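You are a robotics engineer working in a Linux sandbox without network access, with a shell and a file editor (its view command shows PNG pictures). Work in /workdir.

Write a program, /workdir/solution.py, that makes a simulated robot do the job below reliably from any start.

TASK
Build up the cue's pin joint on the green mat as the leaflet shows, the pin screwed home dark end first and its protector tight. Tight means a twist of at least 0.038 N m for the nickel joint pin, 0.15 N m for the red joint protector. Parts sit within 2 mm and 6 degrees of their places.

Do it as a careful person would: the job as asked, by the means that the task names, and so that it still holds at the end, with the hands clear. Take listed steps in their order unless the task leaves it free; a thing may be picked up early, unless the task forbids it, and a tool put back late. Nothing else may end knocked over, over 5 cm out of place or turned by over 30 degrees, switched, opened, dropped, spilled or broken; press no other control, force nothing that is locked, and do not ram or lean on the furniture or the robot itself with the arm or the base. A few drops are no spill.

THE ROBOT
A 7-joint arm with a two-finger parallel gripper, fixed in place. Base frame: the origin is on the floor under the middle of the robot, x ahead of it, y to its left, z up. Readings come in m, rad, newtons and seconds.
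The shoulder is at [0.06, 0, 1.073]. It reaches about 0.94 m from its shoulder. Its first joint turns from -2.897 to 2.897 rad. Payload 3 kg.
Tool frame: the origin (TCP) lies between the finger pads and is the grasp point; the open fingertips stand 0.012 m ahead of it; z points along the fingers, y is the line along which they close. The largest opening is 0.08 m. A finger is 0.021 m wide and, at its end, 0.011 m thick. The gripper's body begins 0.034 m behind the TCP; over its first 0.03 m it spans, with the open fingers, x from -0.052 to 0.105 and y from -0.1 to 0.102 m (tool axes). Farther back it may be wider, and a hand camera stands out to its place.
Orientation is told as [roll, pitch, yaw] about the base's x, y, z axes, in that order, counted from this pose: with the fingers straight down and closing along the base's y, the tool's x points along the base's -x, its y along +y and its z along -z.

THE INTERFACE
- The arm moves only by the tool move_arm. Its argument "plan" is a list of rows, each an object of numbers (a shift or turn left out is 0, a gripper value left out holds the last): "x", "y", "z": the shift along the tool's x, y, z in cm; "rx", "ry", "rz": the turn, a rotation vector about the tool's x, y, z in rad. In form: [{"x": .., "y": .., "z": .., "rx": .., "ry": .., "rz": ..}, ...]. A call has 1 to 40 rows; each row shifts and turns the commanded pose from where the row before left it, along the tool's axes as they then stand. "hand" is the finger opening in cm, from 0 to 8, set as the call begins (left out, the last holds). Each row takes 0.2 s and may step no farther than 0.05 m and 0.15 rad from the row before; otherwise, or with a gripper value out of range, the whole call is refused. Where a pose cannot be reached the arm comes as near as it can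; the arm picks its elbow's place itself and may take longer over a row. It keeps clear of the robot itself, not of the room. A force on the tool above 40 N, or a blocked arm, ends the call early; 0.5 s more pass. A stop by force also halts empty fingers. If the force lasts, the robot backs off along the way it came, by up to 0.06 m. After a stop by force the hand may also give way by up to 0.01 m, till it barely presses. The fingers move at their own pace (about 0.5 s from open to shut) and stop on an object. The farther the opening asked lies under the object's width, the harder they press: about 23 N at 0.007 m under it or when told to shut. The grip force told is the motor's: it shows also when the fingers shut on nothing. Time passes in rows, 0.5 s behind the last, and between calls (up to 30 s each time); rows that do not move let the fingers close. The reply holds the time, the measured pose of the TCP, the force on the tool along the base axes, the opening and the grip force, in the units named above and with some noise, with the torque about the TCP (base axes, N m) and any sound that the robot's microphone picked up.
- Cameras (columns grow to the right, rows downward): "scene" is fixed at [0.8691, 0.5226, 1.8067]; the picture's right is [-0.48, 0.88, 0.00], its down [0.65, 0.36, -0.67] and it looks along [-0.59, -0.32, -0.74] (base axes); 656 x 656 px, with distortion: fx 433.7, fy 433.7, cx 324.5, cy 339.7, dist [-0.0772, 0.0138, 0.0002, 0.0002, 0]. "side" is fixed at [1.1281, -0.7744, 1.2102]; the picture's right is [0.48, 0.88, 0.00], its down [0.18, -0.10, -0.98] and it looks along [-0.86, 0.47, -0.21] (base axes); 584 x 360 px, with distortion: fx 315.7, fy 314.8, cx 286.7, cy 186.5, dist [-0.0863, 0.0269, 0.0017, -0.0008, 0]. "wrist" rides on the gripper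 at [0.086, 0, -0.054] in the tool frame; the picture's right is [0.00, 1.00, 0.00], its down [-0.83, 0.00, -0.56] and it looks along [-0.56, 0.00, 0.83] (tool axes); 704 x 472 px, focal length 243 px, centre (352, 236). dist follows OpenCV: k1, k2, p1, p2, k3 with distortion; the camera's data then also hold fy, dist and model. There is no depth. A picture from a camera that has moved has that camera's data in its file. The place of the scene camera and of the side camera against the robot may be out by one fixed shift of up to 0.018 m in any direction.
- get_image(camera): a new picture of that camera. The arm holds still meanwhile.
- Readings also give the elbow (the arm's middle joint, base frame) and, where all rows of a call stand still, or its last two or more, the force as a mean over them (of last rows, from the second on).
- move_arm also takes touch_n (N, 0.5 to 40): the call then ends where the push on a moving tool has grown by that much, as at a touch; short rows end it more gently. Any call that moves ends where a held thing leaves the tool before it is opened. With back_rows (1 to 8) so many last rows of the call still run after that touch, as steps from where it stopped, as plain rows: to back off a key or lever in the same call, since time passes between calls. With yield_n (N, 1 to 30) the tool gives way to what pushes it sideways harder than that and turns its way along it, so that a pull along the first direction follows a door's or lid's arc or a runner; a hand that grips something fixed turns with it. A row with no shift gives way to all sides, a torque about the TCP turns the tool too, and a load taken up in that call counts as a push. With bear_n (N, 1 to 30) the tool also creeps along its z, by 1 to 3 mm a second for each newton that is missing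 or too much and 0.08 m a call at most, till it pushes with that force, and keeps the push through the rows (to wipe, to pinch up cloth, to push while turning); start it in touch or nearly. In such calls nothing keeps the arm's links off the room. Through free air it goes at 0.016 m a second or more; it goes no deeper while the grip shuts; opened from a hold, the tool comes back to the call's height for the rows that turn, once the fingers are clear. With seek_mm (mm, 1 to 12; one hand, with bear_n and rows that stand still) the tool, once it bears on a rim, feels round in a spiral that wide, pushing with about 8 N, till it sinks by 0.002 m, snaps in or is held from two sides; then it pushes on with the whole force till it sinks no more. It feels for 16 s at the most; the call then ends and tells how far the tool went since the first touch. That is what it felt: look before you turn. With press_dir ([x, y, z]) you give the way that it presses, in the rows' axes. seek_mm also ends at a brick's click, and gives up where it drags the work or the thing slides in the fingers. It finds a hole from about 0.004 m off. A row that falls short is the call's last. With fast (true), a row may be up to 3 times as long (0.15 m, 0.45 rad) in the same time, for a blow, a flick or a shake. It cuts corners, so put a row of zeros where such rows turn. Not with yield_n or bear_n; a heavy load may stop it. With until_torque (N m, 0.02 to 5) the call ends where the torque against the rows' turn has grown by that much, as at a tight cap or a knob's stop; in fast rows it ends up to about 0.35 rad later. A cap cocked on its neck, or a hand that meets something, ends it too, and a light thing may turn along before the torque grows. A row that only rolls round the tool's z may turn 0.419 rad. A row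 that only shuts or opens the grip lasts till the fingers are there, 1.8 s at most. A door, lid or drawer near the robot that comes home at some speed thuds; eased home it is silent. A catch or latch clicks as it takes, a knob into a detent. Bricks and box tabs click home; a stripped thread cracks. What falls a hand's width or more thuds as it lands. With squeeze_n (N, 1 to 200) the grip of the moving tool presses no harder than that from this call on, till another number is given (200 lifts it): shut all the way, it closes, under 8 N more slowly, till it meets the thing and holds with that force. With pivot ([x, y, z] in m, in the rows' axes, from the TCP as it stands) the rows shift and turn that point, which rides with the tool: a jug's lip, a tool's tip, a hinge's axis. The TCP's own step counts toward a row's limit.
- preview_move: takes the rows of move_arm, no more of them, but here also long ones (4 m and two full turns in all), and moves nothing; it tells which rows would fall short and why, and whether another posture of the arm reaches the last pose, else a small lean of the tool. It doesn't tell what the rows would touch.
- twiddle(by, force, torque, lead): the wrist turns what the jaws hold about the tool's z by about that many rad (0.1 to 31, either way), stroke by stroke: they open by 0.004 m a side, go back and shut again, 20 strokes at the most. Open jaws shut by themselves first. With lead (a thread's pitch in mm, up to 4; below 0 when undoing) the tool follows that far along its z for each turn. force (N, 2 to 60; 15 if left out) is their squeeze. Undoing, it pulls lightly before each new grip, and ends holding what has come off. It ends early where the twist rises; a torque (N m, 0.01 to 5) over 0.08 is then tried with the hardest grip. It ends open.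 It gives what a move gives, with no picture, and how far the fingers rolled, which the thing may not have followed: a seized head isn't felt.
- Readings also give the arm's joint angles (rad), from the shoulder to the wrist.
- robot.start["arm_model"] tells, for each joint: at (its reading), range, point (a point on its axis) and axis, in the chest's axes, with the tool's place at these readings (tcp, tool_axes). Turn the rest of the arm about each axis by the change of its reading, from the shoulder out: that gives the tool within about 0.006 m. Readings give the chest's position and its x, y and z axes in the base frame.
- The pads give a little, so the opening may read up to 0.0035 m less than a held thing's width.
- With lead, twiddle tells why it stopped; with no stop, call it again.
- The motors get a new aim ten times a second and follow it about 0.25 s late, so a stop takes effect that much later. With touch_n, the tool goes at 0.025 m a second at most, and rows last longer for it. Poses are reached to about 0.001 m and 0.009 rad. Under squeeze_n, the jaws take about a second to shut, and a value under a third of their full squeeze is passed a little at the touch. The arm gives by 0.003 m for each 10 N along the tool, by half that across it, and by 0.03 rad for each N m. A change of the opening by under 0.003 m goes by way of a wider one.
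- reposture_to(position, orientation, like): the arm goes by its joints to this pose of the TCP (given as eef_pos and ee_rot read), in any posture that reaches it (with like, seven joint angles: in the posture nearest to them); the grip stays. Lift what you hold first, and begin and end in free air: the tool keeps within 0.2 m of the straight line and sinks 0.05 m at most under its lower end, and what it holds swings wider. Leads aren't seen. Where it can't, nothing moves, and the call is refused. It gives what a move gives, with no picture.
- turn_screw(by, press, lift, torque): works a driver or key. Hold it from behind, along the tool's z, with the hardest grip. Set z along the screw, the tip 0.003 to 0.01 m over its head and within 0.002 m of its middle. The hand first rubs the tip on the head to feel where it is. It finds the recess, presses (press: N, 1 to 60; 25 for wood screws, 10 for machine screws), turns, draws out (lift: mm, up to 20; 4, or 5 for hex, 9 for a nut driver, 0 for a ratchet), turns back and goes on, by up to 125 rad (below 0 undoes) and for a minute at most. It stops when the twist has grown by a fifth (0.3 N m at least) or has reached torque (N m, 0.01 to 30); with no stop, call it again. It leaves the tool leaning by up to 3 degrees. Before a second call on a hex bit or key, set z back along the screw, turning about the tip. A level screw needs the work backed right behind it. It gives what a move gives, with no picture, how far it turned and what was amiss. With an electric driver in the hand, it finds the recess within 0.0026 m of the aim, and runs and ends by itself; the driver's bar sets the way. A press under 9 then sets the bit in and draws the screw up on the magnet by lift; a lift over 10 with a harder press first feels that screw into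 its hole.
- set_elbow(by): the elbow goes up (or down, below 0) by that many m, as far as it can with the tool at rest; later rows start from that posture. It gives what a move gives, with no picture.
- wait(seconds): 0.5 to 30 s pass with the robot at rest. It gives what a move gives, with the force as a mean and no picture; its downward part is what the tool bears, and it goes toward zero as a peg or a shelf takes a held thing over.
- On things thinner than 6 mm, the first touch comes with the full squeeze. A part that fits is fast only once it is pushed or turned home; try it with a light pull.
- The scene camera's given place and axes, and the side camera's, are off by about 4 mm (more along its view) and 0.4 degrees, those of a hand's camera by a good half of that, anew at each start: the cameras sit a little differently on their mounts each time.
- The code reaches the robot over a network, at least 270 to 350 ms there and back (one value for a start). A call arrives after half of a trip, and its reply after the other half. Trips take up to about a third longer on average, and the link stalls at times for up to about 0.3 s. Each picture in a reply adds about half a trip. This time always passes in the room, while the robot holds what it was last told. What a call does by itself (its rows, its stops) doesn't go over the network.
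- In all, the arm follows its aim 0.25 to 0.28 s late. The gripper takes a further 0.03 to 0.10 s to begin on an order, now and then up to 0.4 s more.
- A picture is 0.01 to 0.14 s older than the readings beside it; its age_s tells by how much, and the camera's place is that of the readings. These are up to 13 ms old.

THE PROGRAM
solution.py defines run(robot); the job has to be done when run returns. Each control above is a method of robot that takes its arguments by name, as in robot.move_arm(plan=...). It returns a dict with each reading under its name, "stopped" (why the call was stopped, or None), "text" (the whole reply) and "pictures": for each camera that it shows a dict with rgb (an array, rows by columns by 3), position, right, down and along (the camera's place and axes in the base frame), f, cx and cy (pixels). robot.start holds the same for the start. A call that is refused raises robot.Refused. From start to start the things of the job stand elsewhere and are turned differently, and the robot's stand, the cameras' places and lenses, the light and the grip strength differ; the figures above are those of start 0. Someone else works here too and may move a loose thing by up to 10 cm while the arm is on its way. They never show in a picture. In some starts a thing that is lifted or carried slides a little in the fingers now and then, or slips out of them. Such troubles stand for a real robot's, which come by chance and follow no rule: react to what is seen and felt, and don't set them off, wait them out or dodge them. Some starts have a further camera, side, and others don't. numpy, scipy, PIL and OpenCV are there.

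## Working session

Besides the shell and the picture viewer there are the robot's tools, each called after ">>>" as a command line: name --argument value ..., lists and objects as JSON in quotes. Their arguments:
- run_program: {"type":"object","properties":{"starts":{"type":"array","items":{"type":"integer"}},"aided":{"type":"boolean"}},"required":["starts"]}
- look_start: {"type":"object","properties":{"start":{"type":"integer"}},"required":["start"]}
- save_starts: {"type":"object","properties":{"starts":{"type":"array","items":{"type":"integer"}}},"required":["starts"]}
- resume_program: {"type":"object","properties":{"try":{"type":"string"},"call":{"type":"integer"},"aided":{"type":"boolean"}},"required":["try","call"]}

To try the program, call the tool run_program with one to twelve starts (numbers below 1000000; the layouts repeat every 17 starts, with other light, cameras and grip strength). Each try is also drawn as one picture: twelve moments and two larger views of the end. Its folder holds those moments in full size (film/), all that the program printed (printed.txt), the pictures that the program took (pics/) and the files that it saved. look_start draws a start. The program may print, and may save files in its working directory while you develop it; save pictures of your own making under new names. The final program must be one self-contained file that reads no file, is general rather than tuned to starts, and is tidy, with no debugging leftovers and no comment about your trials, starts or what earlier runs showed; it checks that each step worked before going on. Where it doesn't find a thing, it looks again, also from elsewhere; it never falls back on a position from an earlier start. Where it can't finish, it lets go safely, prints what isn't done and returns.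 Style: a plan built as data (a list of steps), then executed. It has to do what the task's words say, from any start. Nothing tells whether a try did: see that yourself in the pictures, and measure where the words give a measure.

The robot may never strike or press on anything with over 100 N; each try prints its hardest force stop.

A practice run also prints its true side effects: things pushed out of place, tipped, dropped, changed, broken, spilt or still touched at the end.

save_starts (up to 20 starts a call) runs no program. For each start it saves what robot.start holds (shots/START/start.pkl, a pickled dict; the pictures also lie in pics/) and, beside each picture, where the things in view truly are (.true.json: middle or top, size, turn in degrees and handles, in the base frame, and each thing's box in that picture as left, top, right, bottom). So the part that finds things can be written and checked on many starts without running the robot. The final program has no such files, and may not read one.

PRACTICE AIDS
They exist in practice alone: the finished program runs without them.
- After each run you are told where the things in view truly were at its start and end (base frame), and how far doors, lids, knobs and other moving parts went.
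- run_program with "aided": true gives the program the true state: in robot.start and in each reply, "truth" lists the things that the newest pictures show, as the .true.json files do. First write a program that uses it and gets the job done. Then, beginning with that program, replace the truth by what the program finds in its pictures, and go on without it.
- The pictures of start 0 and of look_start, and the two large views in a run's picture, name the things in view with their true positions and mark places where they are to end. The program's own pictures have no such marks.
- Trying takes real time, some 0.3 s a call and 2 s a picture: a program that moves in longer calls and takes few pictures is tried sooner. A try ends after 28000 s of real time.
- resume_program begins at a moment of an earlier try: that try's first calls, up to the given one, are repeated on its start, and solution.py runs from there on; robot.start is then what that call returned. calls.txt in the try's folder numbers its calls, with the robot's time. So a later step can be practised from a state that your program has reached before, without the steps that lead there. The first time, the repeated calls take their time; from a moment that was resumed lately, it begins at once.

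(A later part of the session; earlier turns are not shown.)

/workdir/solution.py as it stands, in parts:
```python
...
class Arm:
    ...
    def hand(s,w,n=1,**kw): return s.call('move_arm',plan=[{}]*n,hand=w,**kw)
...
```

View /workdir/v/m.png

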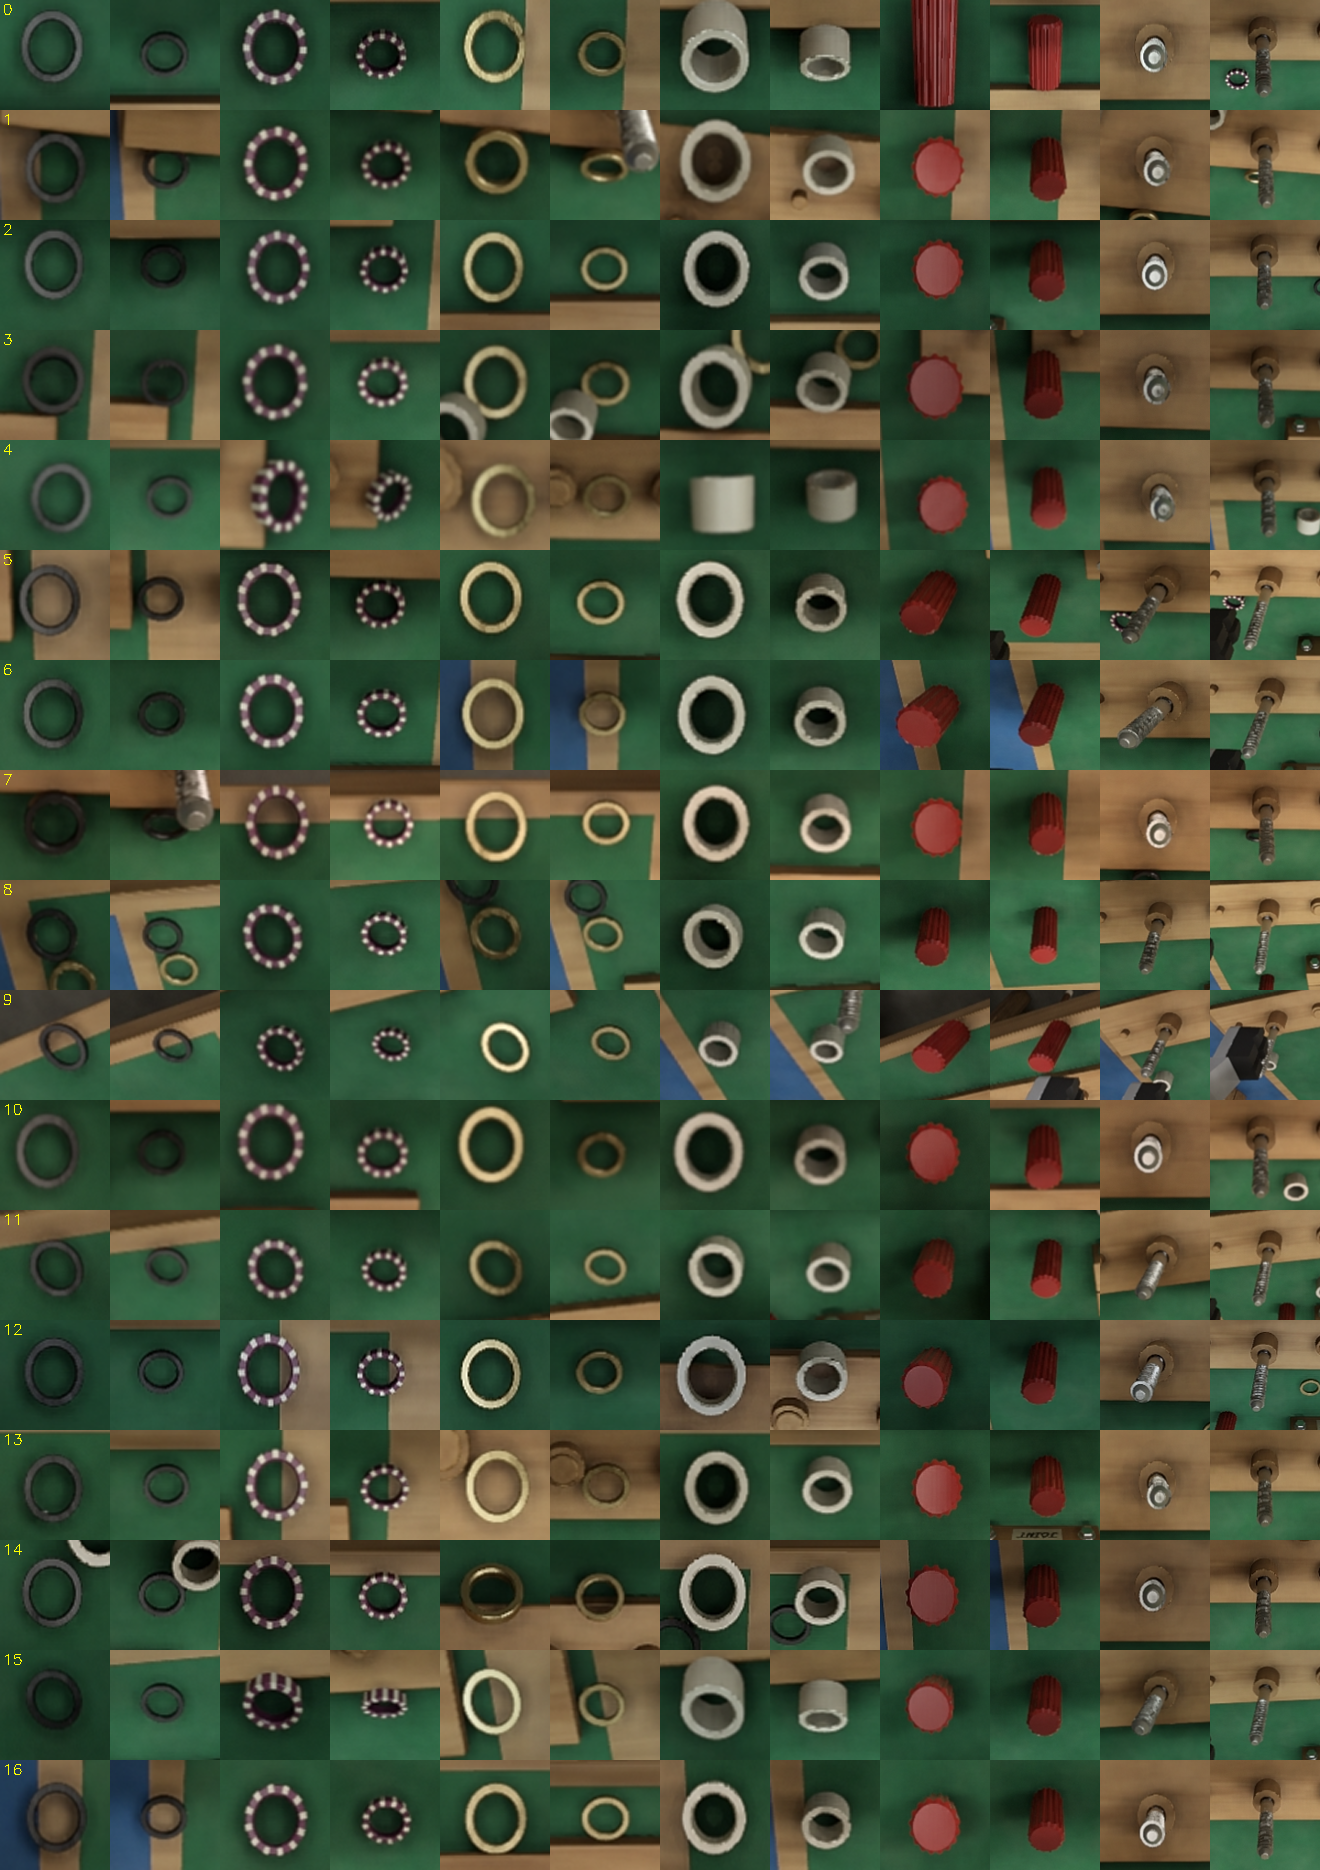

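```bash
cd /workdir
mkdir -p src; cat > src/a_head.py <<'E'
"""Build the cue's pin joint on the green mat.

The hand camera is calibrated against the mat's outline, the parts are found by
fitting their shapes to the edges in several pictures, and each is then put on
the cue by touch, in the leaflet's order.
"""
from dataclasses import dataclass, replace

import cv2
import numpy as np
from scipy.optimize import least_squares
from scipy.spatial.transform import Rotation

MM = 0.001
UP = np.array([0.0, 0.0, 1.0])
FINGERS_DOWN = np.diag([-1.0, 1.0, -1.0])


class Trouble(Exception):
    """A step went wrong in a way that another attempt may mend."""


class GiveUp(Exception):
    """The job cannot be carried on."""


# --------------------------------------------------------------------------
# Geometry
# --------------------------------------------------------------------------

def unit(v):
    v = np.asarray(v, float)
    return v / np.maximum(np.linalg.norm(v, axis=-1, keepdims=True), 1e-12)


def turn(rotvec):
    return Rotation.from_rotvec(rotvec).as_matrix()


def heading(angle):
    return np.array([np.cos(angle), np.sin(angle), 0.0])


def wrap(angle):
    return (angle + np.pi) % (2 * np.pi) - np.pi


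def tilt_of(axis):
    """Angle between an axis, taken either way round, and the vertical."""
    return float(np.arccos(min(1.0, abs(axis[2]))))


def across(axis):
    """Two unit vectors square to each axis and to one another."""
    helper = np.where(np.abs(axis[..., 2:]) < 0.9, UP, [1.0, 0.0, 0.0])
    first = unit(np.cross(helper, axis))
    return first, np.cross(axis, first)


def hand_axes(yaw, lean=0.0):
    """Tool axes with the camera looking toward yaw and the fingers leaning that way."""
    return turn(yaw * UP) @ FINGERS_DOWN @ turn([0.0, -lean, 0.0])


@dataclass
class Frame:
    """A place and three axes (the columns of axes)."""
    origin: np.ndarray
    axes: np.ndarray

    def to_world(self, points):
        return np.asarray(points, float) @ self.axes.T + self.origin

    def to_local(self, points):
        return (np.asarray(points, float) - self.origin) @ self.axes

    def compose(self, inner):
        return Frame(self.to_world(inner.origin), self.axes @ inner.axes)

    def inverse(self):
        return Frame(-self.origin @ self.axes, self.axes.T)

    def shifted(self, by):
        return Frame(self.origin + by, self.axes)

    @property
    def yaw(self):
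        return float(np.arctan2(-self.axes[0, 1], self.axes[1, 1]))


def level_frame(origin, yaw):
    return Frame(np.asarray(origin, float), turn(yaw * UP))


E
cat > src/b_view.py <<'E'
# --------------------------------------------------------------------------
# Pictures
# --------------------------------------------------------------------------

def sample(image, pixels):
    """Bilinear values of an image at an array of (column, row) positions."""
    flat = np.asarray(pixels, np.float32).reshape(-1, 2)
    count = len(flat)
    flat = np.pad(flat, ((0, -count % 1024 + 1024), (0, 0))).reshape(-1, 1024, 2)
    values = cv2.remap(image, flat, None, cv2.INTER_LINEAR, borderMode=cv2.BORDER_REPLICATE)
    values = values.reshape(-1, *image.shape[2:])[:count]
    return values.reshape(np.shape(pixels)[:-1] + image.shape[2:])


class View:
    """A picture together with its camera."""

    def __init__(self, picture):
        self.data = picture
        self.rgb = np.asarray(picture["rgb"], np.float32)[..., :3]
        axes = np.column_stack([picture["right"], picture["down"], picture["along"]])
        self.given = Frame(np.array(picture["position"], float), Rotation.from_matrix(axes).as_matrix())
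        self.camera = self.given
        self.clear = np.ones(self.rgb.shape[:2], np.float32)

    def correct(self, correction):
        """Apply the mounting error (shift and rotation vector, camera axes)."""
        self.camera = self.given.compose(Frame(np.asarray(correction[:3]), turn(correction[3:6])))

    def project(self, points):
        local = self.camera.to_local(points)
        depth = np.maximum(local[..., 2], 1e-4)
        x, y = local[..., 0] / depth, local[..., 1] / depth
        data = self.data
        if data.get("dist") is not None:
            k1, k2, p1, p2, k3 = data["dist"]
            r2 = np.minimum(x * x + y * y, 2.0)
            gain = 1 + r2 * (k1 + r2 * (k2 + r2 * k3))
            x, y = (x * gain + 2 * p1 * x * y + p2 * (r2 + 2 * x * x),
                    y * gain + p1 * (r2 + 2 * y * y) + 2 * p2 * x * y)
        pixels = np.stack([data["f"] * x + data["cx"], data.get("fy", data["f"]) * y + data["cy"]], -1)
        return np.clip(pixels + PIXEL_OFFSET, -9999, 9999)

    def sees(self, pixels):
        """Which pixels lie in the picture and are not covered by the hand."""
        rows, columns = self.clear.shape
        inside = ((pixels[..., 0] > 2) & (pixels[..., 0] < columns - 3)
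                  & (pixels[..., 1] > 2) & (pixels[..., 1] < rows - 3))
        return inside & (sample(self.clear, pixels) > 0.99)

    def colours(self, points):
        """Colour at each point in space, and whether that point is in view."""
        pixels = self.project(points)
        return sample(self.rgb, pixels), self.sees(pixels)


def plane_grid(frame, half_x, half_y, step, height=0.0):
    """Points of a level grid about a frame's origin, rows along its y."""
    x, y = np.meshgrid(np.arange(-half_x, half_x, step), np.arange(-half_y, half_y, step))
    return frame.to_world(np.stack([x, y, np.full_like(x, height)], -1))


def is_green(rgb):
    r, g, b = np.moveaxis(rgb, -1, 0)
    return (g > 1.2 * r + 3) & (g > 1.08 * b + 2)


def is_blue(rgb):
    r, g, b = np.moveaxis(rgb, -1, 0)
    return (b > 1.4 * r + 5) & (b > 1.12 * g)


E
cat > /tmp/a.py <<'E'
import sys; sys.path.insert(0,'/workdir')
from geo import data
exec(open('src/a_head.py').read()); PIXEL_OFFSET=0; exec(open('src/b_view.py').read())
np.set_printoptions(precision=2,suppress=True,linewidth=200)
def measure(v,mat,half,reach):
    out=[]
    for ax in (0,1):
        for sg in (-1,1):
            t=np.linspace(-0.96,0.96,60); L=np.zeros((60,3)); L[:,ax]=sg; L[:,1-ax]=t
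            P=mat.to_world(L*[half[0],half[1],0]); T=mat.axes[:,1-ax]; N=mat.axes[:,ax]*sg
            p=v.project(P); tg=unit(v.project(P+T*MM)-p); n=tg[:,::-1]*[1,-1]
            n*=np.sign(np.sum(n*(v.project(P+N*MM)-p),-1,keepdims=True))
            s=np.arange(-reach,reach+.01,0.5)
            q=p[:,None]+s[None,:,None]*n[:,None]
            c=sample(v.rgb,q); ok=v.sees(q).all(1)&(q[...,1].max(1)<300)
            ok&=is_green(c[:,:3].mean(1))&(c[:,-3:,0].mean(1)>1.08*c[:,-3:,1].mean(1))
            g=c[...,0]
            d=np.diff(g,axis=1); k=np.argmax(cv2.GaussianBlur(d,(5,1),1.2),1)
            w=np.maximum(d,0)**2*(np.abs(np.arange(d.shape[1])-k[:,None])<=4)
            off=(w*(s[:-1]+.25)).sum(1)/(w.sum(1)+1e-6)
            out.append((L[ok],(p+off[:,None]*n)[ok],n[ok]))
    return [np.concatenate(x) for x in zip(*out)]
for s in range(17):
    d=data(s); Y=d['Y']-np.pi/2; c=np.array(d['truth']['blue chalk box']['centre']); c[2]=0.74
    mat0=level_frame(c+turn(Y*UP)@[0.26,0.072,0],Y)
    V=[View(d['pics'][k]) for k in ['over0','over1','s0','s1','s2','s3','s4']]
    x=np.zeros(15); x[10:12]=180,185
    def setup(x):
        for v in V: v.correct(x[:6]*MM)
        return level_frame(mat0.origin+x[6:9]*MM,Y+x[9]*MM),x[10:12]*MM
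    for reach in (9,5,4):
        mat,half=setup(x); M=[measure(v,mat,half,reach) for v in V]
        def res(x):
            mat,half=setup(x)
            return np.concatenate([np.sum((v.project(mat.to_world(L*[half[0],half[1],0]))+x[13:15]-q)*n,-1)+x[12] for v,(L,q,n) in zip(V,M)]+[x[:6]*0.05,x[13:15]*100])
        r=least_squares(res,x,loss='soft_l1',f_scale=0.2); x=r.x
    rs=np.split(r.fun,np.cumsum([len(m[0]) for m in M]))
    print(s,x[:13],'med',np.array([np.median(np.abs(a)) for a in rs[:-1]]),len(r.fun))
E
python3 /tmp/a.py
```

```text
0 [ -1.6    1.25  -0.5    0.04   3.93   0.23  -9.24   0.79  -0.6    0.5  184.95 193.04  -0.8 ] med [0.24 0.77 0.26 0.25 0.12 0.21 0.18] 1293
1 [ -2.6   -0.59   0.31   3.73   3.55   3.4   -8.81  -6.19  -0.8    0.69 183.28 185.5   -0.76] med [0.35 0.36 0.08 0.18 0.27 0.12 0.11] 1009
2 [ -1.61   1.06  -1.49  -3.07   6.13  -5.14  -9.8   -0.68  -2.11   6.17 184.05 192.17  -1.18] med [0.23 1.5  0.4  0.21 0.22 0.24 0.47] 1106
3 [ -2.21   4.66  -3.61  -5.49   6.85  -5.08  -9.36   1.11   6.57   3.72 181.5  188.97  -0.51] med [0.22 0.11 0.18 1.24 0.91 0.3  0.16] 964
4 [  0.13   1.7   -3.8    0.56  -1.4    5.24 -11.41   0.87   1.09  -5.2  181.79 190.34  -0.47] med [0.54 0.13 0.2  0.2  0.18 0.11 0.14] 1005
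5 [  1.23   0.61  -2.15   1.12   5.38   5.08 -10.62  -0.55  -0.58  -3.43 186.17 194.58  -2.09] med [0.13 0.3  0.24 0.27 0.26 0.15 0.15] 1133
6 [  1.32  -2.03  -2.4   -2.13   0.12  -3.83  -7.25   5.78  -0.86  -0.22 183.9  191.79  -0.53] med [0.24 0.2  0.2  0.44 0.18 0.39 0.21] 1127
7 [ -0.67  -0.69  -3.15   1.6    1.01   2.39 -10.05  -1.84  -0.72  -2.18 184.64 192.12  -1.46] med [0.27 0.19 0.28 0.27 0.13 0.17 0.35] 1215
8 [  1.02  -1.7   -0.45  -5.06  -0.65 -10.19  -9.42   0.21  -1.18   5.75 181.07 188.84   0.66] med [0.45 0.17 0.19 0.3  0.13 0.16 0.65] 1289
9 [ -4.22   0.79  -2.25   2.47   1.85   1.9  -10.36  -0.1    0.92   4.72 179.81 187.61   0.03] med [0.3  0.48 0.13 0.16 0.29 0.39 0.17] 950
10 [  0.35   8.72  -7.2   -5.49   0.55   2.89  -8.64  -6.34  15.3    3.08 180.97 181.01   0.06] med [0.13 0.16 0.17 0.1  0.43 0.43 0.18] 1046
11 [  0.62  -0.7    2.15   4.17  -2.08  -0.49 -11.29   0.93  -0.42   0.69 182.22 190.72  -0.95] med [0.15 0.25 0.16 0.25 0.13 0.14 0.16] 1040
12 [  4.66   2.53  -3.48  -3.17  -7.75   7.85 -10.11  -0.22   0.43 -11.47 183.58 191.49  -1.1 ] med [0.43 0.2  0.15 0.25 0.75 0.16 0.24] 1151
13 [ -0.92  -0.5   -2.63  -0.16   3.     1.04 -10.85   1.26  -2.33   0.26 183.4  191.34  -0.04] med [0.65 0.35 0.53 0.42 0.12 0.14 0.31] 1294
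14 [ -0.36   0.16   0.89  -1.12   5.32   3.03  -9.63   0.07   0.71  -1.85 183.07 190.76  -0.33] med [0.26 0.22 0.3  0.16 0.19 0.52 0.35] 1256
15 [  1.95  -0.29   3.46  -2.62  -0.87   1.09 -10.3    0.01  -1.72  -2.3  181.22 189.43  -0.05] med [0.18 0.38 0.22 0.31 0.19 0.15 0.19] 1239
16 [ -0.14   0.88  -0.09   2.91   1.91  -1.54  -7.96   8.51   0.85   1.97 182.78 190.08  -0.98] med [0.11 0.17 0.34 0.22 0.15 0.24 0.53] 949
```

```bash
cd /workdir && ls -la . src v runs | head -120
```

```text
.:
total 60
drwxr-xr-x  9 agent agent 4096 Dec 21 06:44 .
drwxr-xr-x 22 root  root  4096 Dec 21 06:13 ..
drwxr-xr-x  2 agent agent 4096 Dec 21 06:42 data
-rw-r--r--  1 agent agent 2034 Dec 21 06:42 geo.py
-rw-r--r--  1 agent agent 2803 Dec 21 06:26 lib0.py
-rw-r--r--  1 agent agent  727 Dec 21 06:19 mont.py
drwxr-xr-x  2 agent agent 4096 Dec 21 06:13 pics
drwxr-xr-x 26 agent agent 4096 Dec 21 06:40 runs
drwxr-xr-x 19 agent agent 4096 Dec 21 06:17 shots
-rw-r--r--  1 agent agent 6578 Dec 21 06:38 solution.py
drwxr-xr-x  2 agent agent 4096 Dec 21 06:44 src
drwxr-xr-x  3 agent agent 4096 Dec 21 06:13 start0
drwxr-xr-x  2 agent agent 4096 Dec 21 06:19 v

runs:
total 104
drwxr-xr-x 26 agent agent 4096 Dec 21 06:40 .
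drwxr-xr-x  9 agent agent 4096 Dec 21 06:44 ..
drwxr-xr-x  4 agent agent 4096 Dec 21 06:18 002_start0
drwxr-xr-x  4 agent agent 4096 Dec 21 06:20 003_start0
drwxr-xr-x  4 agent agent 4096 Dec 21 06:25 004_start0
drwxr-xr-x  4 agent agent 4096 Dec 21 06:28 005_start0
drwxr-xr-x  4 agent agent 4096 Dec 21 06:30 006_start0
drwxr-xr-x  4 agent agent 4096 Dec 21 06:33 007_start0
drwxr-xr-x  4 agent agent 4096 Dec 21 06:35 008_start10
drwxr-xr-x  4 agent agent 4096 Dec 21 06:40 009_start0
drwxr-xr-x  4 agent agent 4096 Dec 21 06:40 009_start1
drwxr-xr-x  4 agent agent 4096 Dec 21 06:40 009_start2
drwxr-xr-x  4 agent agent 4096 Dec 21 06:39 009_start3
drwxr-xr-x  4 agent agent 4096 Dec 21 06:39 009_start4
drwxr-xr-x  4 agent agent 4096 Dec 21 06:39 009_start5
drwxr-xr-x  4 agent agent 4096 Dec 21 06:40 009_start6
drwxr-xr-x  4 agent agent 4096 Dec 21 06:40 009_start7
drwxr-xr-x  4 agent agent 4096 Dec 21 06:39 009_start8
drwxr-xr-x  4 agent agent 4096 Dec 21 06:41 010_start10
drwxr-xr-x  4 agent agent 4096 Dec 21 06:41 010_start11
drwxr-xr-x  4 agent agent 4096 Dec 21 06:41 010_start12
drwxr-xr-x  4 agent agent 4096 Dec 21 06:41 010_start13
drwxr-xr-x  4 agent agent 4096 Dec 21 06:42 010_start14
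drwxr-xr-x  4 agent agent 4096 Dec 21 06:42 010_start15
drwxr-xr-x  4 agent agent 4096 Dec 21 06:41 010_start16
drwxr-xr-x  4 agent agent 4096 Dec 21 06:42 010_start9

src:
total 16
drwxr-xr-x 2 agent agent 4096 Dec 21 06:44 .
drwxr-xr-x 9 agent agent 4096 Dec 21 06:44 ..
-rw-r--r-- 1 agent agent 2535 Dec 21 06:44 a_head.py
-rw-r--r-- 1 agent agent 3120 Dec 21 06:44 b_view.py

v:
total 23952
drwxr-xr-x 2 agent agent    4096 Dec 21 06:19 .
drwxr-xr-x 9 agent agent    4096 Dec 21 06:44 ..
-rw-r--r-- 1 agent agent 2924816 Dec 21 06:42 m.png
-rw-r--r-- 1 agent agent 2427452 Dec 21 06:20 m2.png
-rw-r--r-- 1 agent agent 4024655 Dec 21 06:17 scene_a.png
-rw-r--r-- 1 agent agent 3996308 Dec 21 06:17 scene_b.png
-rw-r--r-- 1 agent agent 3306488 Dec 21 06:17 scene_c.png
-rw-r--r-- 1 agent agent 2750203 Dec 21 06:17 wrist_a.png
-rw-r--r-- 1 agent agent 2681215 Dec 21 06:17 wrist_b.png
-rw-r--r-- 1 agent agent 2390253 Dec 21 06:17 wrist_c.png
```

```bash
cd /workdir && cat geo.py mont.py lib0.py src/a_head.py src/b_view.py; echo ------; cat /tmp/a.py; echo -----; cat solution.py | sed -n '/^def run/,$p'
```

```text
import numpy as np, cv2, json, pickle
def project(pic,P):
    P=np.asarray(P,float)-np.asarray(pic['position'])
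    z=P@np.asarray(pic['along']); z=np.where(z>1e-4,z,np.nan)
    x=P@np.asarray(pic['right'])/z; y=P@np.asarray(pic['down'])/z
    if pic.get('dist') is not None:
        k1,k2,p1,p2,k3=pic['dist']; r2=x*x+y*y; g=1+r2*(k1+r2*(k2+r2*k3))
        x,y=x*g+2*p1*x*y+p2*(r2+2*x*x), y*g+p1*(r2+2*y*y)+2*p2*x*y
    return np.stack([pic['f']*x+pic['cx'],pic.get('fy',pic['f'])*y+pic['cy']],-1)
def ortho(pic,x0,x1,y0,y1,z,res):
    X,Y=np.meshgrid(np.arange(x0,x1,res),np.arange(y1,y0,-res))
    uv=np.nan_to_num(project(pic,np.stack([X,Y,X*0+z],-1)),nan=-9).astype(np.float32)
    return cv2.remap(pic['rgb'],uv[...,0],uv[...,1],cv2.INTER_CUBIC)
def load(png):
    d=json.load(open(png[:-4]+'.json')); d['rgb']=cv2.imread(png)[...,::-1].copy(); return d
def ray(pic,uv):
    uv=np.asarray(uv,float)
    d=np.asarray(pic['along'])+((uv[...,0:1]-pic['cx'])*np.asarray(pic['right'])+(uv[...,1:2]-pic['cy'])*np.asarray(pic['down']))/pic['f']
    return d
def on_z(pic,uv,z):
    d=ray(pic,uv); c=np.asarray(pic['position']); return c+d*((z-c[2])/d[...,2:3])
def tri(obs):
    A=np.zeros((3,3)); b=np.zeros(3)
    for pic,uv in obs:
        d=ray(pic,uv); d/=np.linalg.norm(d); M=np.eye(3)-np.outer(d,d); A+=M; b+=M@np.asarray(pic['position'])
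    return np.linalg.solve(A,b)
def crop(f,x0,y0,x1,y1,s):
    im=(cv2.imread(f) if isinstance(f,str) else f)[y0:y1,x0:x1]; im=cv2.resize(im,None,fx=s,fy=s,interpolation=cv2.INTER_CUBIC)
    for x in range((x0//10+1)*10,x1,10):
        X=int((x-x0+.5)*s); cv2.line(im,(X,0),(X,8),(0,255,255),1); 
        if x%20==0: cv2.putText(im,str(x),(X-12,20),0,0.4,(0,255,255))
    for y in range((y0//10+1)*10,y1,10):
        Y=int((y-y0+.5)*s); cv2.line(im,(0,Y),(8,Y),(0,255,255),1); cv2.putText(im,str(y),(10,Y+4),0,0.4,(0,255,255))
    return im
def data(s):
    d=pickle.load(open(f'/workdir/data/{s}.pkl','rb'))
    for p in d['pics'].values(): p['rgb']=cv2.imdecode(p['rgb'],1)
    return d
import sys, cv2, numpy as np
def mont(files,out,cols=2,scale=1.0,crop=None):
    ims=[cv2.imread(f) if isinstance(f,str) else f for f in files]
    if crop: ims=[i[crop[1]:crop[3],crop[0]:crop[2]] for i in ims]
    ims=[cv2.resize(i,None,fx=scale,fy=scale,interpolation=cv2.INTER_CUBIC if scale>1 else cv2.INTER_AREA) for i in ims]
    h=max(i.shape[0] for i in ims); w=max(i.shape[1] for i in ims)
    ims=[cv2.copyMakeBorder(i,0,h-i.shape[0],0,w-i.shape[1],cv2.BORDER_CONSTANT) for i in ims]
    while len(ims)%cols: ims.append(ims[0]*0)
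    cv2.imwrite(out,np.vstack([np.hstack(ims[i:i+cols]) for i in range(0,len(ims),cols)]))
if __name__=='__main__':
    mont(sys.argv[4:],sys.argv[1],int(sys.argv[2]),float(sys.argv[3]))
import numpy as np, cv2, pickle
from scipy.spatial.transform import Rotation as Rot
R0=np.diag([-1.,1.,-1.])
def rot_of(rpy): return Rot.from_euler('xyz',rpy).as_matrix()@R0
def down(yaw): return rot_of([0,0,yaw])
LOG=open('log.txt','w')
def log(*a,**k): print(*a,**k,file=LOG,flush=True)
def short(r):
    t=r['text'].split('\n')
    extra=[x[:200].replace('the force on the tool changed by as much as was asked; the commanded pose now lies on the row\'s line, as far along as the tool got','TOUCH') for x in t if not x.startswith(('joint','elbow','chest','stops so','time_s','eef_pos','ee_rot','ft_force','mean force','torque:','grip_width','grasp_force'))]
    f=lambda v,k=1:' '.join('%.1f'%(x*k) for x in v)
    return 't%.0f p %s r %s F %s M %s w %.1f g %.0f '%(r['time_s'],f(r['eef_pos'],1000),' '.join('%.3f'%x for x in r['ee_rot']),f(r.get('mean force',r['ft_force'])),' '.join('%.2f'%x for x in r['torque']),r['grip_width']*1000,r['grasp_force'])+' | '.join(extra)
class Arm:
    def __init__(s,robot):
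        s.r=robot; s.last=robot.start; s.sync()
    def sync(s): s.p=np.array(s.last['eef_pos']); s.R=rot_of(s.last['ee_rot'])
    def rows(s,p,R,step=0.045,ang=0.14):
        rv=Rot.from_matrix(s.R.T@R).as_rotvec(); d=np.array(p)-s.p
        n=max(1,int(np.ceil(max(np.linalg.norm(d)/step,np.linalg.norm(rv)/ang))))
        out=[]; Rk=s.R
        for k in range(n):
            l=Rk.T@d/n*100
            out.append(dict(x=l[0],y=l[1],z=l[2],rx=rv[0]/n,ry=rv[1]/n,rz=rv[2]/n))
            Rk=Rk@Rot.from_rotvec(rv/n).as_matrix()
        return [{k:float(v) for k,v in r.items()} for r in out]
    def call(s,name,**kw):
        s.last=getattr(s.r,name)(**kw); log(name.replace('move_arm',''),*['%s=%s'%(k,v) for k,v in kw.items() if k!='plan'],'->',short(s.last)); return s.last
    def go(s,p,R=None,step=0.045,still=0,**kw):
        R=s.R if R is None else R
        log('go',np.round(np.array(p)*1000,1),end=' ')
        s.call('move_arm',plan=s.rows(p,R,step)+[{}]*still,**kw)
        s.p=np.array(p,float); s.R=R
        if s.last['stopped']: s.sync()
        return s.last
    def hand(s,w,n=1,**kw): return s.call('move_arm',plan=[{}]*n,hand=w,**kw)
    def fine(s,p,R,n=2):
        for k in range(n):
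            m=np.array(s.last['eef_pos']); Rm=rot_of(s.last['ee_rot'])
            s.go(s.p+np.array(p)-m, R@Rm.T@s.R, still=2)
    def pic(s,*names):
        r=s.r.get_image(camera='wrist'); s.truth={t['name']:t for t in r.get('truth',[])}
        for t in r.get('truth',[]):
            if any(n in t['name'] for n in names): log('     T',t['name'],t['centre'],t['yaw'],t['tilt'])
        return r
CAM=np.array([0.086,0,-0.054])
def tilt(yaw,t):
    return down(yaw)@Rot.from_rotvec([0,-t,0]).as_matrix()
def cam_at(a,c,R):
    a.go(np.array(c)-R@CAM,R,still=2); return a.pic()
"""Build the cue's pin joint on the green mat.

The hand camera is calibrated against the mat's outline, the parts are found by
fitting their shapes to the edges in several pictures, and each is then put on
the cue by touch, in the leaflet's order.
"""
from dataclasses import dataclass, replace

import cv2
import numpy as np
from scipy.optimize import least_squares
from scipy.spatial.transform import Rotation

MM = 0.001
UP = np.array([0.0, 0.0, 1.0])
FINGERS_DOWN = np.diag([-1.0, 1.0, -1.0])


class Trouble(Exception):
    """A step went wrong in a way that another attempt may mend."""


class GiveUp(Exception):
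    """The job cannot be carried on."""


# --------------------------------------------------------------------------
# Geometry
# --------------------------------------------------------------------------

def unit(v):
    v = np.asarray(v, float)
    return v / np.maximum(np.linalg.norm(v, axis=-1, keepdims=True), 1e-12)


def turn(rotvec):
    return Rotation.from_rotvec(rotvec).as_matrix()


def heading(angle):
    return np.array([np.cos(angle), np.sin(angle), 0.0])


def wrap(angle):
    return (angle + np.pi) % (2 * np.pi) - np.pi


def tilt_of(axis):
    """Angle between an axis, taken either way round, and the vertical."""
    return float(np.arccos(min(1.0, abs(axis[2]))))


def across(axis):
    """Two unit vectors square to each axis and to one another."""
    helper = np.where(np.abs(axis[..., 2:]) < 0.9, UP, [1.0, 0.0, 0.0])
    first = unit(np.cross(helper, axis))
    return first, np.cross(axis, first)


def hand_axes(yaw, lean=0.0):
    """Tool axes with the camera looking toward yaw and the fingers leaning that way."""
    return turn(yaw * UP) @ FINGERS_DOWN @ turn([0.0, -lean, 0.0])


@dataclass
class Frame:
    """A place and three axes (the columns of axes)."""
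    origin: np.ndarray
    axes: np.ndarray

    def to_world(self, points):
        return np.asarray(points, float) @ self.axes.T + self.origin

    def to_local(self, points):
        return (np.asarray(points, float) - self.origin) @ self.axes

    def compose(self, inner):
        return Frame(self.to_world(inner.origin), self.axes @ inner.axes)

    def inverse(self):
        return Frame(-self.origin @ self.axes, self.axes.T)

    def shifted(self, by):
        return Frame(self.origin + by, self.axes)

    @property
    def yaw(self):
        return float(np.arctan2(-self.axes[0, 1], self.axes[1, 1]))


def level_frame(origin, yaw):
    return Frame(np.asarray(origin, float), turn(yaw * UP))


# --------------------------------------------------------------------------
# Pictures
# --------------------------------------------------------------------------

def sample(image, pixels):
    """Bilinear values of an image at an array of (column, row) positions."""
    flat = np.asarray(pixels, np.float32).reshape(-1, 2)
    count = len(flat)
    flat = np.pad(flat, ((0, -count % 1024 + 1024), (0, 0))).reshape(-1, 1024, 2)
    values = cv2.remap(image, flat, None, cv2.INTER_LINEAR, borderMode=cv2.BORDER_REPLICATE)
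    values = values.reshape(-1, *image.shape[2:])[:count]
    return values.reshape(np.shape(pixels)[:-1] + image.shape[2:])


class View:
    """A picture together with its camera."""

    def __init__(self, picture):
        self.data = picture
        self.rgb = np.asarray(picture["rgb"], np.float32)[..., :3]
        axes = np.column_stack([picture["right"], picture["down"], picture["along"]])
        self.given = Frame(np.array(picture["position"], float), Rotation.from_matrix(axes).as_matrix())
        self.camera = self.given
        self.clear = np.ones(self.rgb.shape[:2], np.float32)

    def correct(self, correction):
        """Apply the mounting error (shift and rotation vector, camera axes)."""
        self.camera = self.given.compose(Frame(np.asarray(correction[:3]), turn(correction[3:6])))

    def project(self, points):
        local = self.camera.to_local(points)
        depth = np.maximum(local[..., 2], 1e-4)
        x, y = local[..., 0] / depth, local[..., 1] / depth
        data = self.data
        if data.get("dist") is not None:
            k1, k2, p1, p2, k3 = data["dist"]
            r2 = np.minimum(x * x + y * y, 2.0)
            gain = 1 + r2 * (k1 + r2 * (k2 + r2 * k3))
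            x, y = (x * gain + 2 * p1 * x * y + p2 * (r2 + 2 * x * x),
                    y * gain + p1 * (r2 + 2 * y * y) + 2 * p2 * x * y)
        pixels = np.stack([data["f"] * x + data["cx"], data.get("fy", data["f"]) * y + data["cy"]], -1)
        return np.clip(pixels + PIXEL_OFFSET, -9999, 9999)

    def sees(self, pixels):
        """Which pixels lie in the picture and are not covered by the hand."""
        rows, columns = self.clear.shape
        inside = ((pixels[..., 0] > 2) & (pixels[..., 0] < columns - 3)
                  & (pixels[..., 1] > 2) & (pixels[..., 1] < rows - 3))
        return inside & (sample(self.clear, pixels) > 0.99)

    def colours(self, points):
        """Colour at each point in space, and whether that point is in view."""
        pixels = self.project(points)
        return sample(self.rgb, pixels), self.sees(pixels)


def plane_grid(frame, half_x, half_y, step, height=0.0):
    """Points of a level grid about a frame's origin, rows along its y."""
    x, y = np.meshgrid(np.arange(-half_x, half_x, step), np.arange(-half_y, half_y, step))
    return frame.to_world(np.stack([x, y, np.full_like(x, height)], -1))


def is_green(rgb):
    r, g, b = np.moveaxis(rgb, -1, 0)
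    return (g > 1.2 * r + 3) & (g > 1.08 * b + 2)


def is_blue(rgb):
    r, g, b = np.moveaxis(rgb, -1, 0)
    return (b > 1.4 * r + 5) & (b > 1.12 * g)


------
import sys; sys.path.insert(0,'/workdir')
from geo import data
exec(open('src/a_head.py').read()); PIXEL_OFFSET=0; exec(open('src/b_view.py').read())
np.set_printoptions(precision=2,suppress=True,linewidth=200)
def measure(v,mat,half,reach):
    out=[]
    for ax in (0,1):
        for sg in (-1,1):
            t=np.linspace(-0.96,0.96,60); L=np.zeros((60,3)); L[:,ax]=sg; L[:,1-ax]=t
            P=mat.to_world(L*[half[0],half[1],0]); T=mat.axes[:,1-ax]; N=mat.axes[:,ax]*sg
            p=v.project(P); tg=unit(v.project(P+T*MM)-p); n=tg[:,::-1]*[1,-1]
            n*=np.sign(np.sum(n*(v.project(P+N*MM)-p),-1,keepdims=True))
            s=np.arange(-reach,reach+.01,0.5)
            q=p[:,None]+s[None,:,None]*n[:,None]
            c=sample(v.rgb,q); ok=v.sees(q).all(1)&(q[...,1].max(1)<300)
            ok&=is_green(c[:,:3].mean(1))&(c[:,-3:,0].mean(1)>1.08*c[:,-3:,1].mean(1))
            g=c[...,0]
            d=np.diff(g,axis=1); k=np.argmax(cv2.GaussianBlur(d,(5,1),1.2),1)
            w=np.maximum(d,0)**2*(np.abs(np.arange(d.shape[1])-k[:,None])<=4)
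            off=(w*(s[:-1]+.25)).sum(1)/(w.sum(1)+1e-6)
            out.append((L[ok],(p+off[:,None]*n)[ok],n[ok]))
    return [np.concatenate(x) for x in zip(*out)]
for s in range(17):
    d=data(s); Y=d['Y']-np.pi/2; c=np.array(d['truth']['blue chalk box']['centre']); c[2]=0.74
    mat0=level_frame(c+turn(Y*UP)@[0.26,0.072,0],Y)
    V=[View(d['pics'][k]) for k in ['over0','over1','s0','s1','s2','s3','s4']]
    x=np.zeros(15); x[10:12]=180,185
    def setup(x):
        for v in V: v.correct(x[:6]*MM)
        return level_frame(mat0.origin+x[6:9]*MM,Y+x[9]*MM),x[10:12]*MM
    for reach in (9,5,4):
        mat,half=setup(x); M=[measure(v,mat,half,reach) for v in V]
        def res(x):
            mat,half=setup(x)
            return np.concatenate([np.sum((v.project(mat.to_world(L*[half[0],half[1],0]))+x[13:15]-q)*n,-1)+x[12] for v,(L,q,n) in zip(V,M)]+[x[:6]*0.05,x[13:15]*100])
        r=least_squares(res,x,loss='soft_l1',f_scale=0.2); x=r.x
    rs=np.split(r.fun,np.cumsum([len(m[0]) for m in M]))
    print(s,x[:13],'med',np.array([np.median(np.abs(a)) for a in rs[:-1]]),len(r.fun))
-----
def run(robot):
    a=Arm(robot); labels=[]
    sc=robot.start['pictures']['scene']
    o=ortho(sc,-0.4,1.2,-0.6,1.0,0.74,0.004).astype(float)
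    g=((o[...,1]>1.15*o[...,0])&(o[...,1]>1.1*o[...,2])&(o[...,1]>25)).astype(np.uint8)
    g=cv2.morphologyEx(cv2.morphologyEx(g,cv2.MORPH_OPEN,np.ones((2,2))),cv2.MORPH_CLOSE,np.ones((15,15)))
    n,lab,st,cen=cv2.connectedComponentsWithStats(g); k=1+np.argmax(st[1:,4])
    ys,xs=np.nonzero(lab==k); pts=np.stack([-0.4+xs*0.004,1.0-ys*0.004],1).astype(np.float32)
    (cx,cy),(w,h),ang=cv2.minAreaRect(pts)
    T={t['name']:t for t in robot.start['truth']}
    Y=np.pi/2 if T['nickel joint pin']['yaw']>-25 else np.pi/4
    v=np.array([np.cos(Y),np.sin(Y),0]); u=np.array([v[1],-v[0],0]); M=np.array([cx,cy,0.74]); Z=np.array([0,0,1.])
    log(M,w,h,ang)
    def shot(name,c,yaw,t=0):
        r=cam_at(a,c,tilt(Y+yaw,t)); T.update(a.truth); labels.append((name,r['pictures']['wrist']))
    a.go([a.p[0],a.p[1],max(a.p[2],1.08)])
    shot('over0',M-0.16*v-0.06*u+0.39*Z,0)
    shot('over1',M-0.16*v+0.08*u+0.39*Z,0)
    shot('s0',M+0.17*u-0.06*v+0.27*Z,1.1)
    shot('s1',M+0.08*u-0.16*v+0.25*Z,0)
    shot('s2',M-0.25*v+0.22*Z,0,0.4)
    shot('s3',M-0.08*u-0.16*v+0.25*Z,0)
    shot('s4',M-0.17*u-0.06*v+0.27*Z,-1.1)
    S=M-0.01*u+0.053*v
    shot('stub0',S+0.18*Z,0)
    shot('stub1',S-0.086*v+0.18*Z,0)
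    for nm in ['black joint ring','purple stitch ring','brass joint ring','cream joint collar','red joint protector','nickel joint pin']:
        P=np.array(T[nm]['centre']); P[2]=0.74
        shot(nm.split()[0]+'0',P-0.01*v+0.175*Z,0)
        shot(nm.split()[0]+'1',P-0.086*v+0.175*Z,0)
    for nm,p in labels: p['rgb']=cv2.imencode('.png',p['rgb'])[1]
    pickle.dump(dict(pics=dict(labels),truth=T,start={k:v for k,v in robot.start.items() if k!='pictures'},scene=sc,wrist=robot.start['pictures']['wrist'],Y=Y),open('data.pkl','wb'))
```

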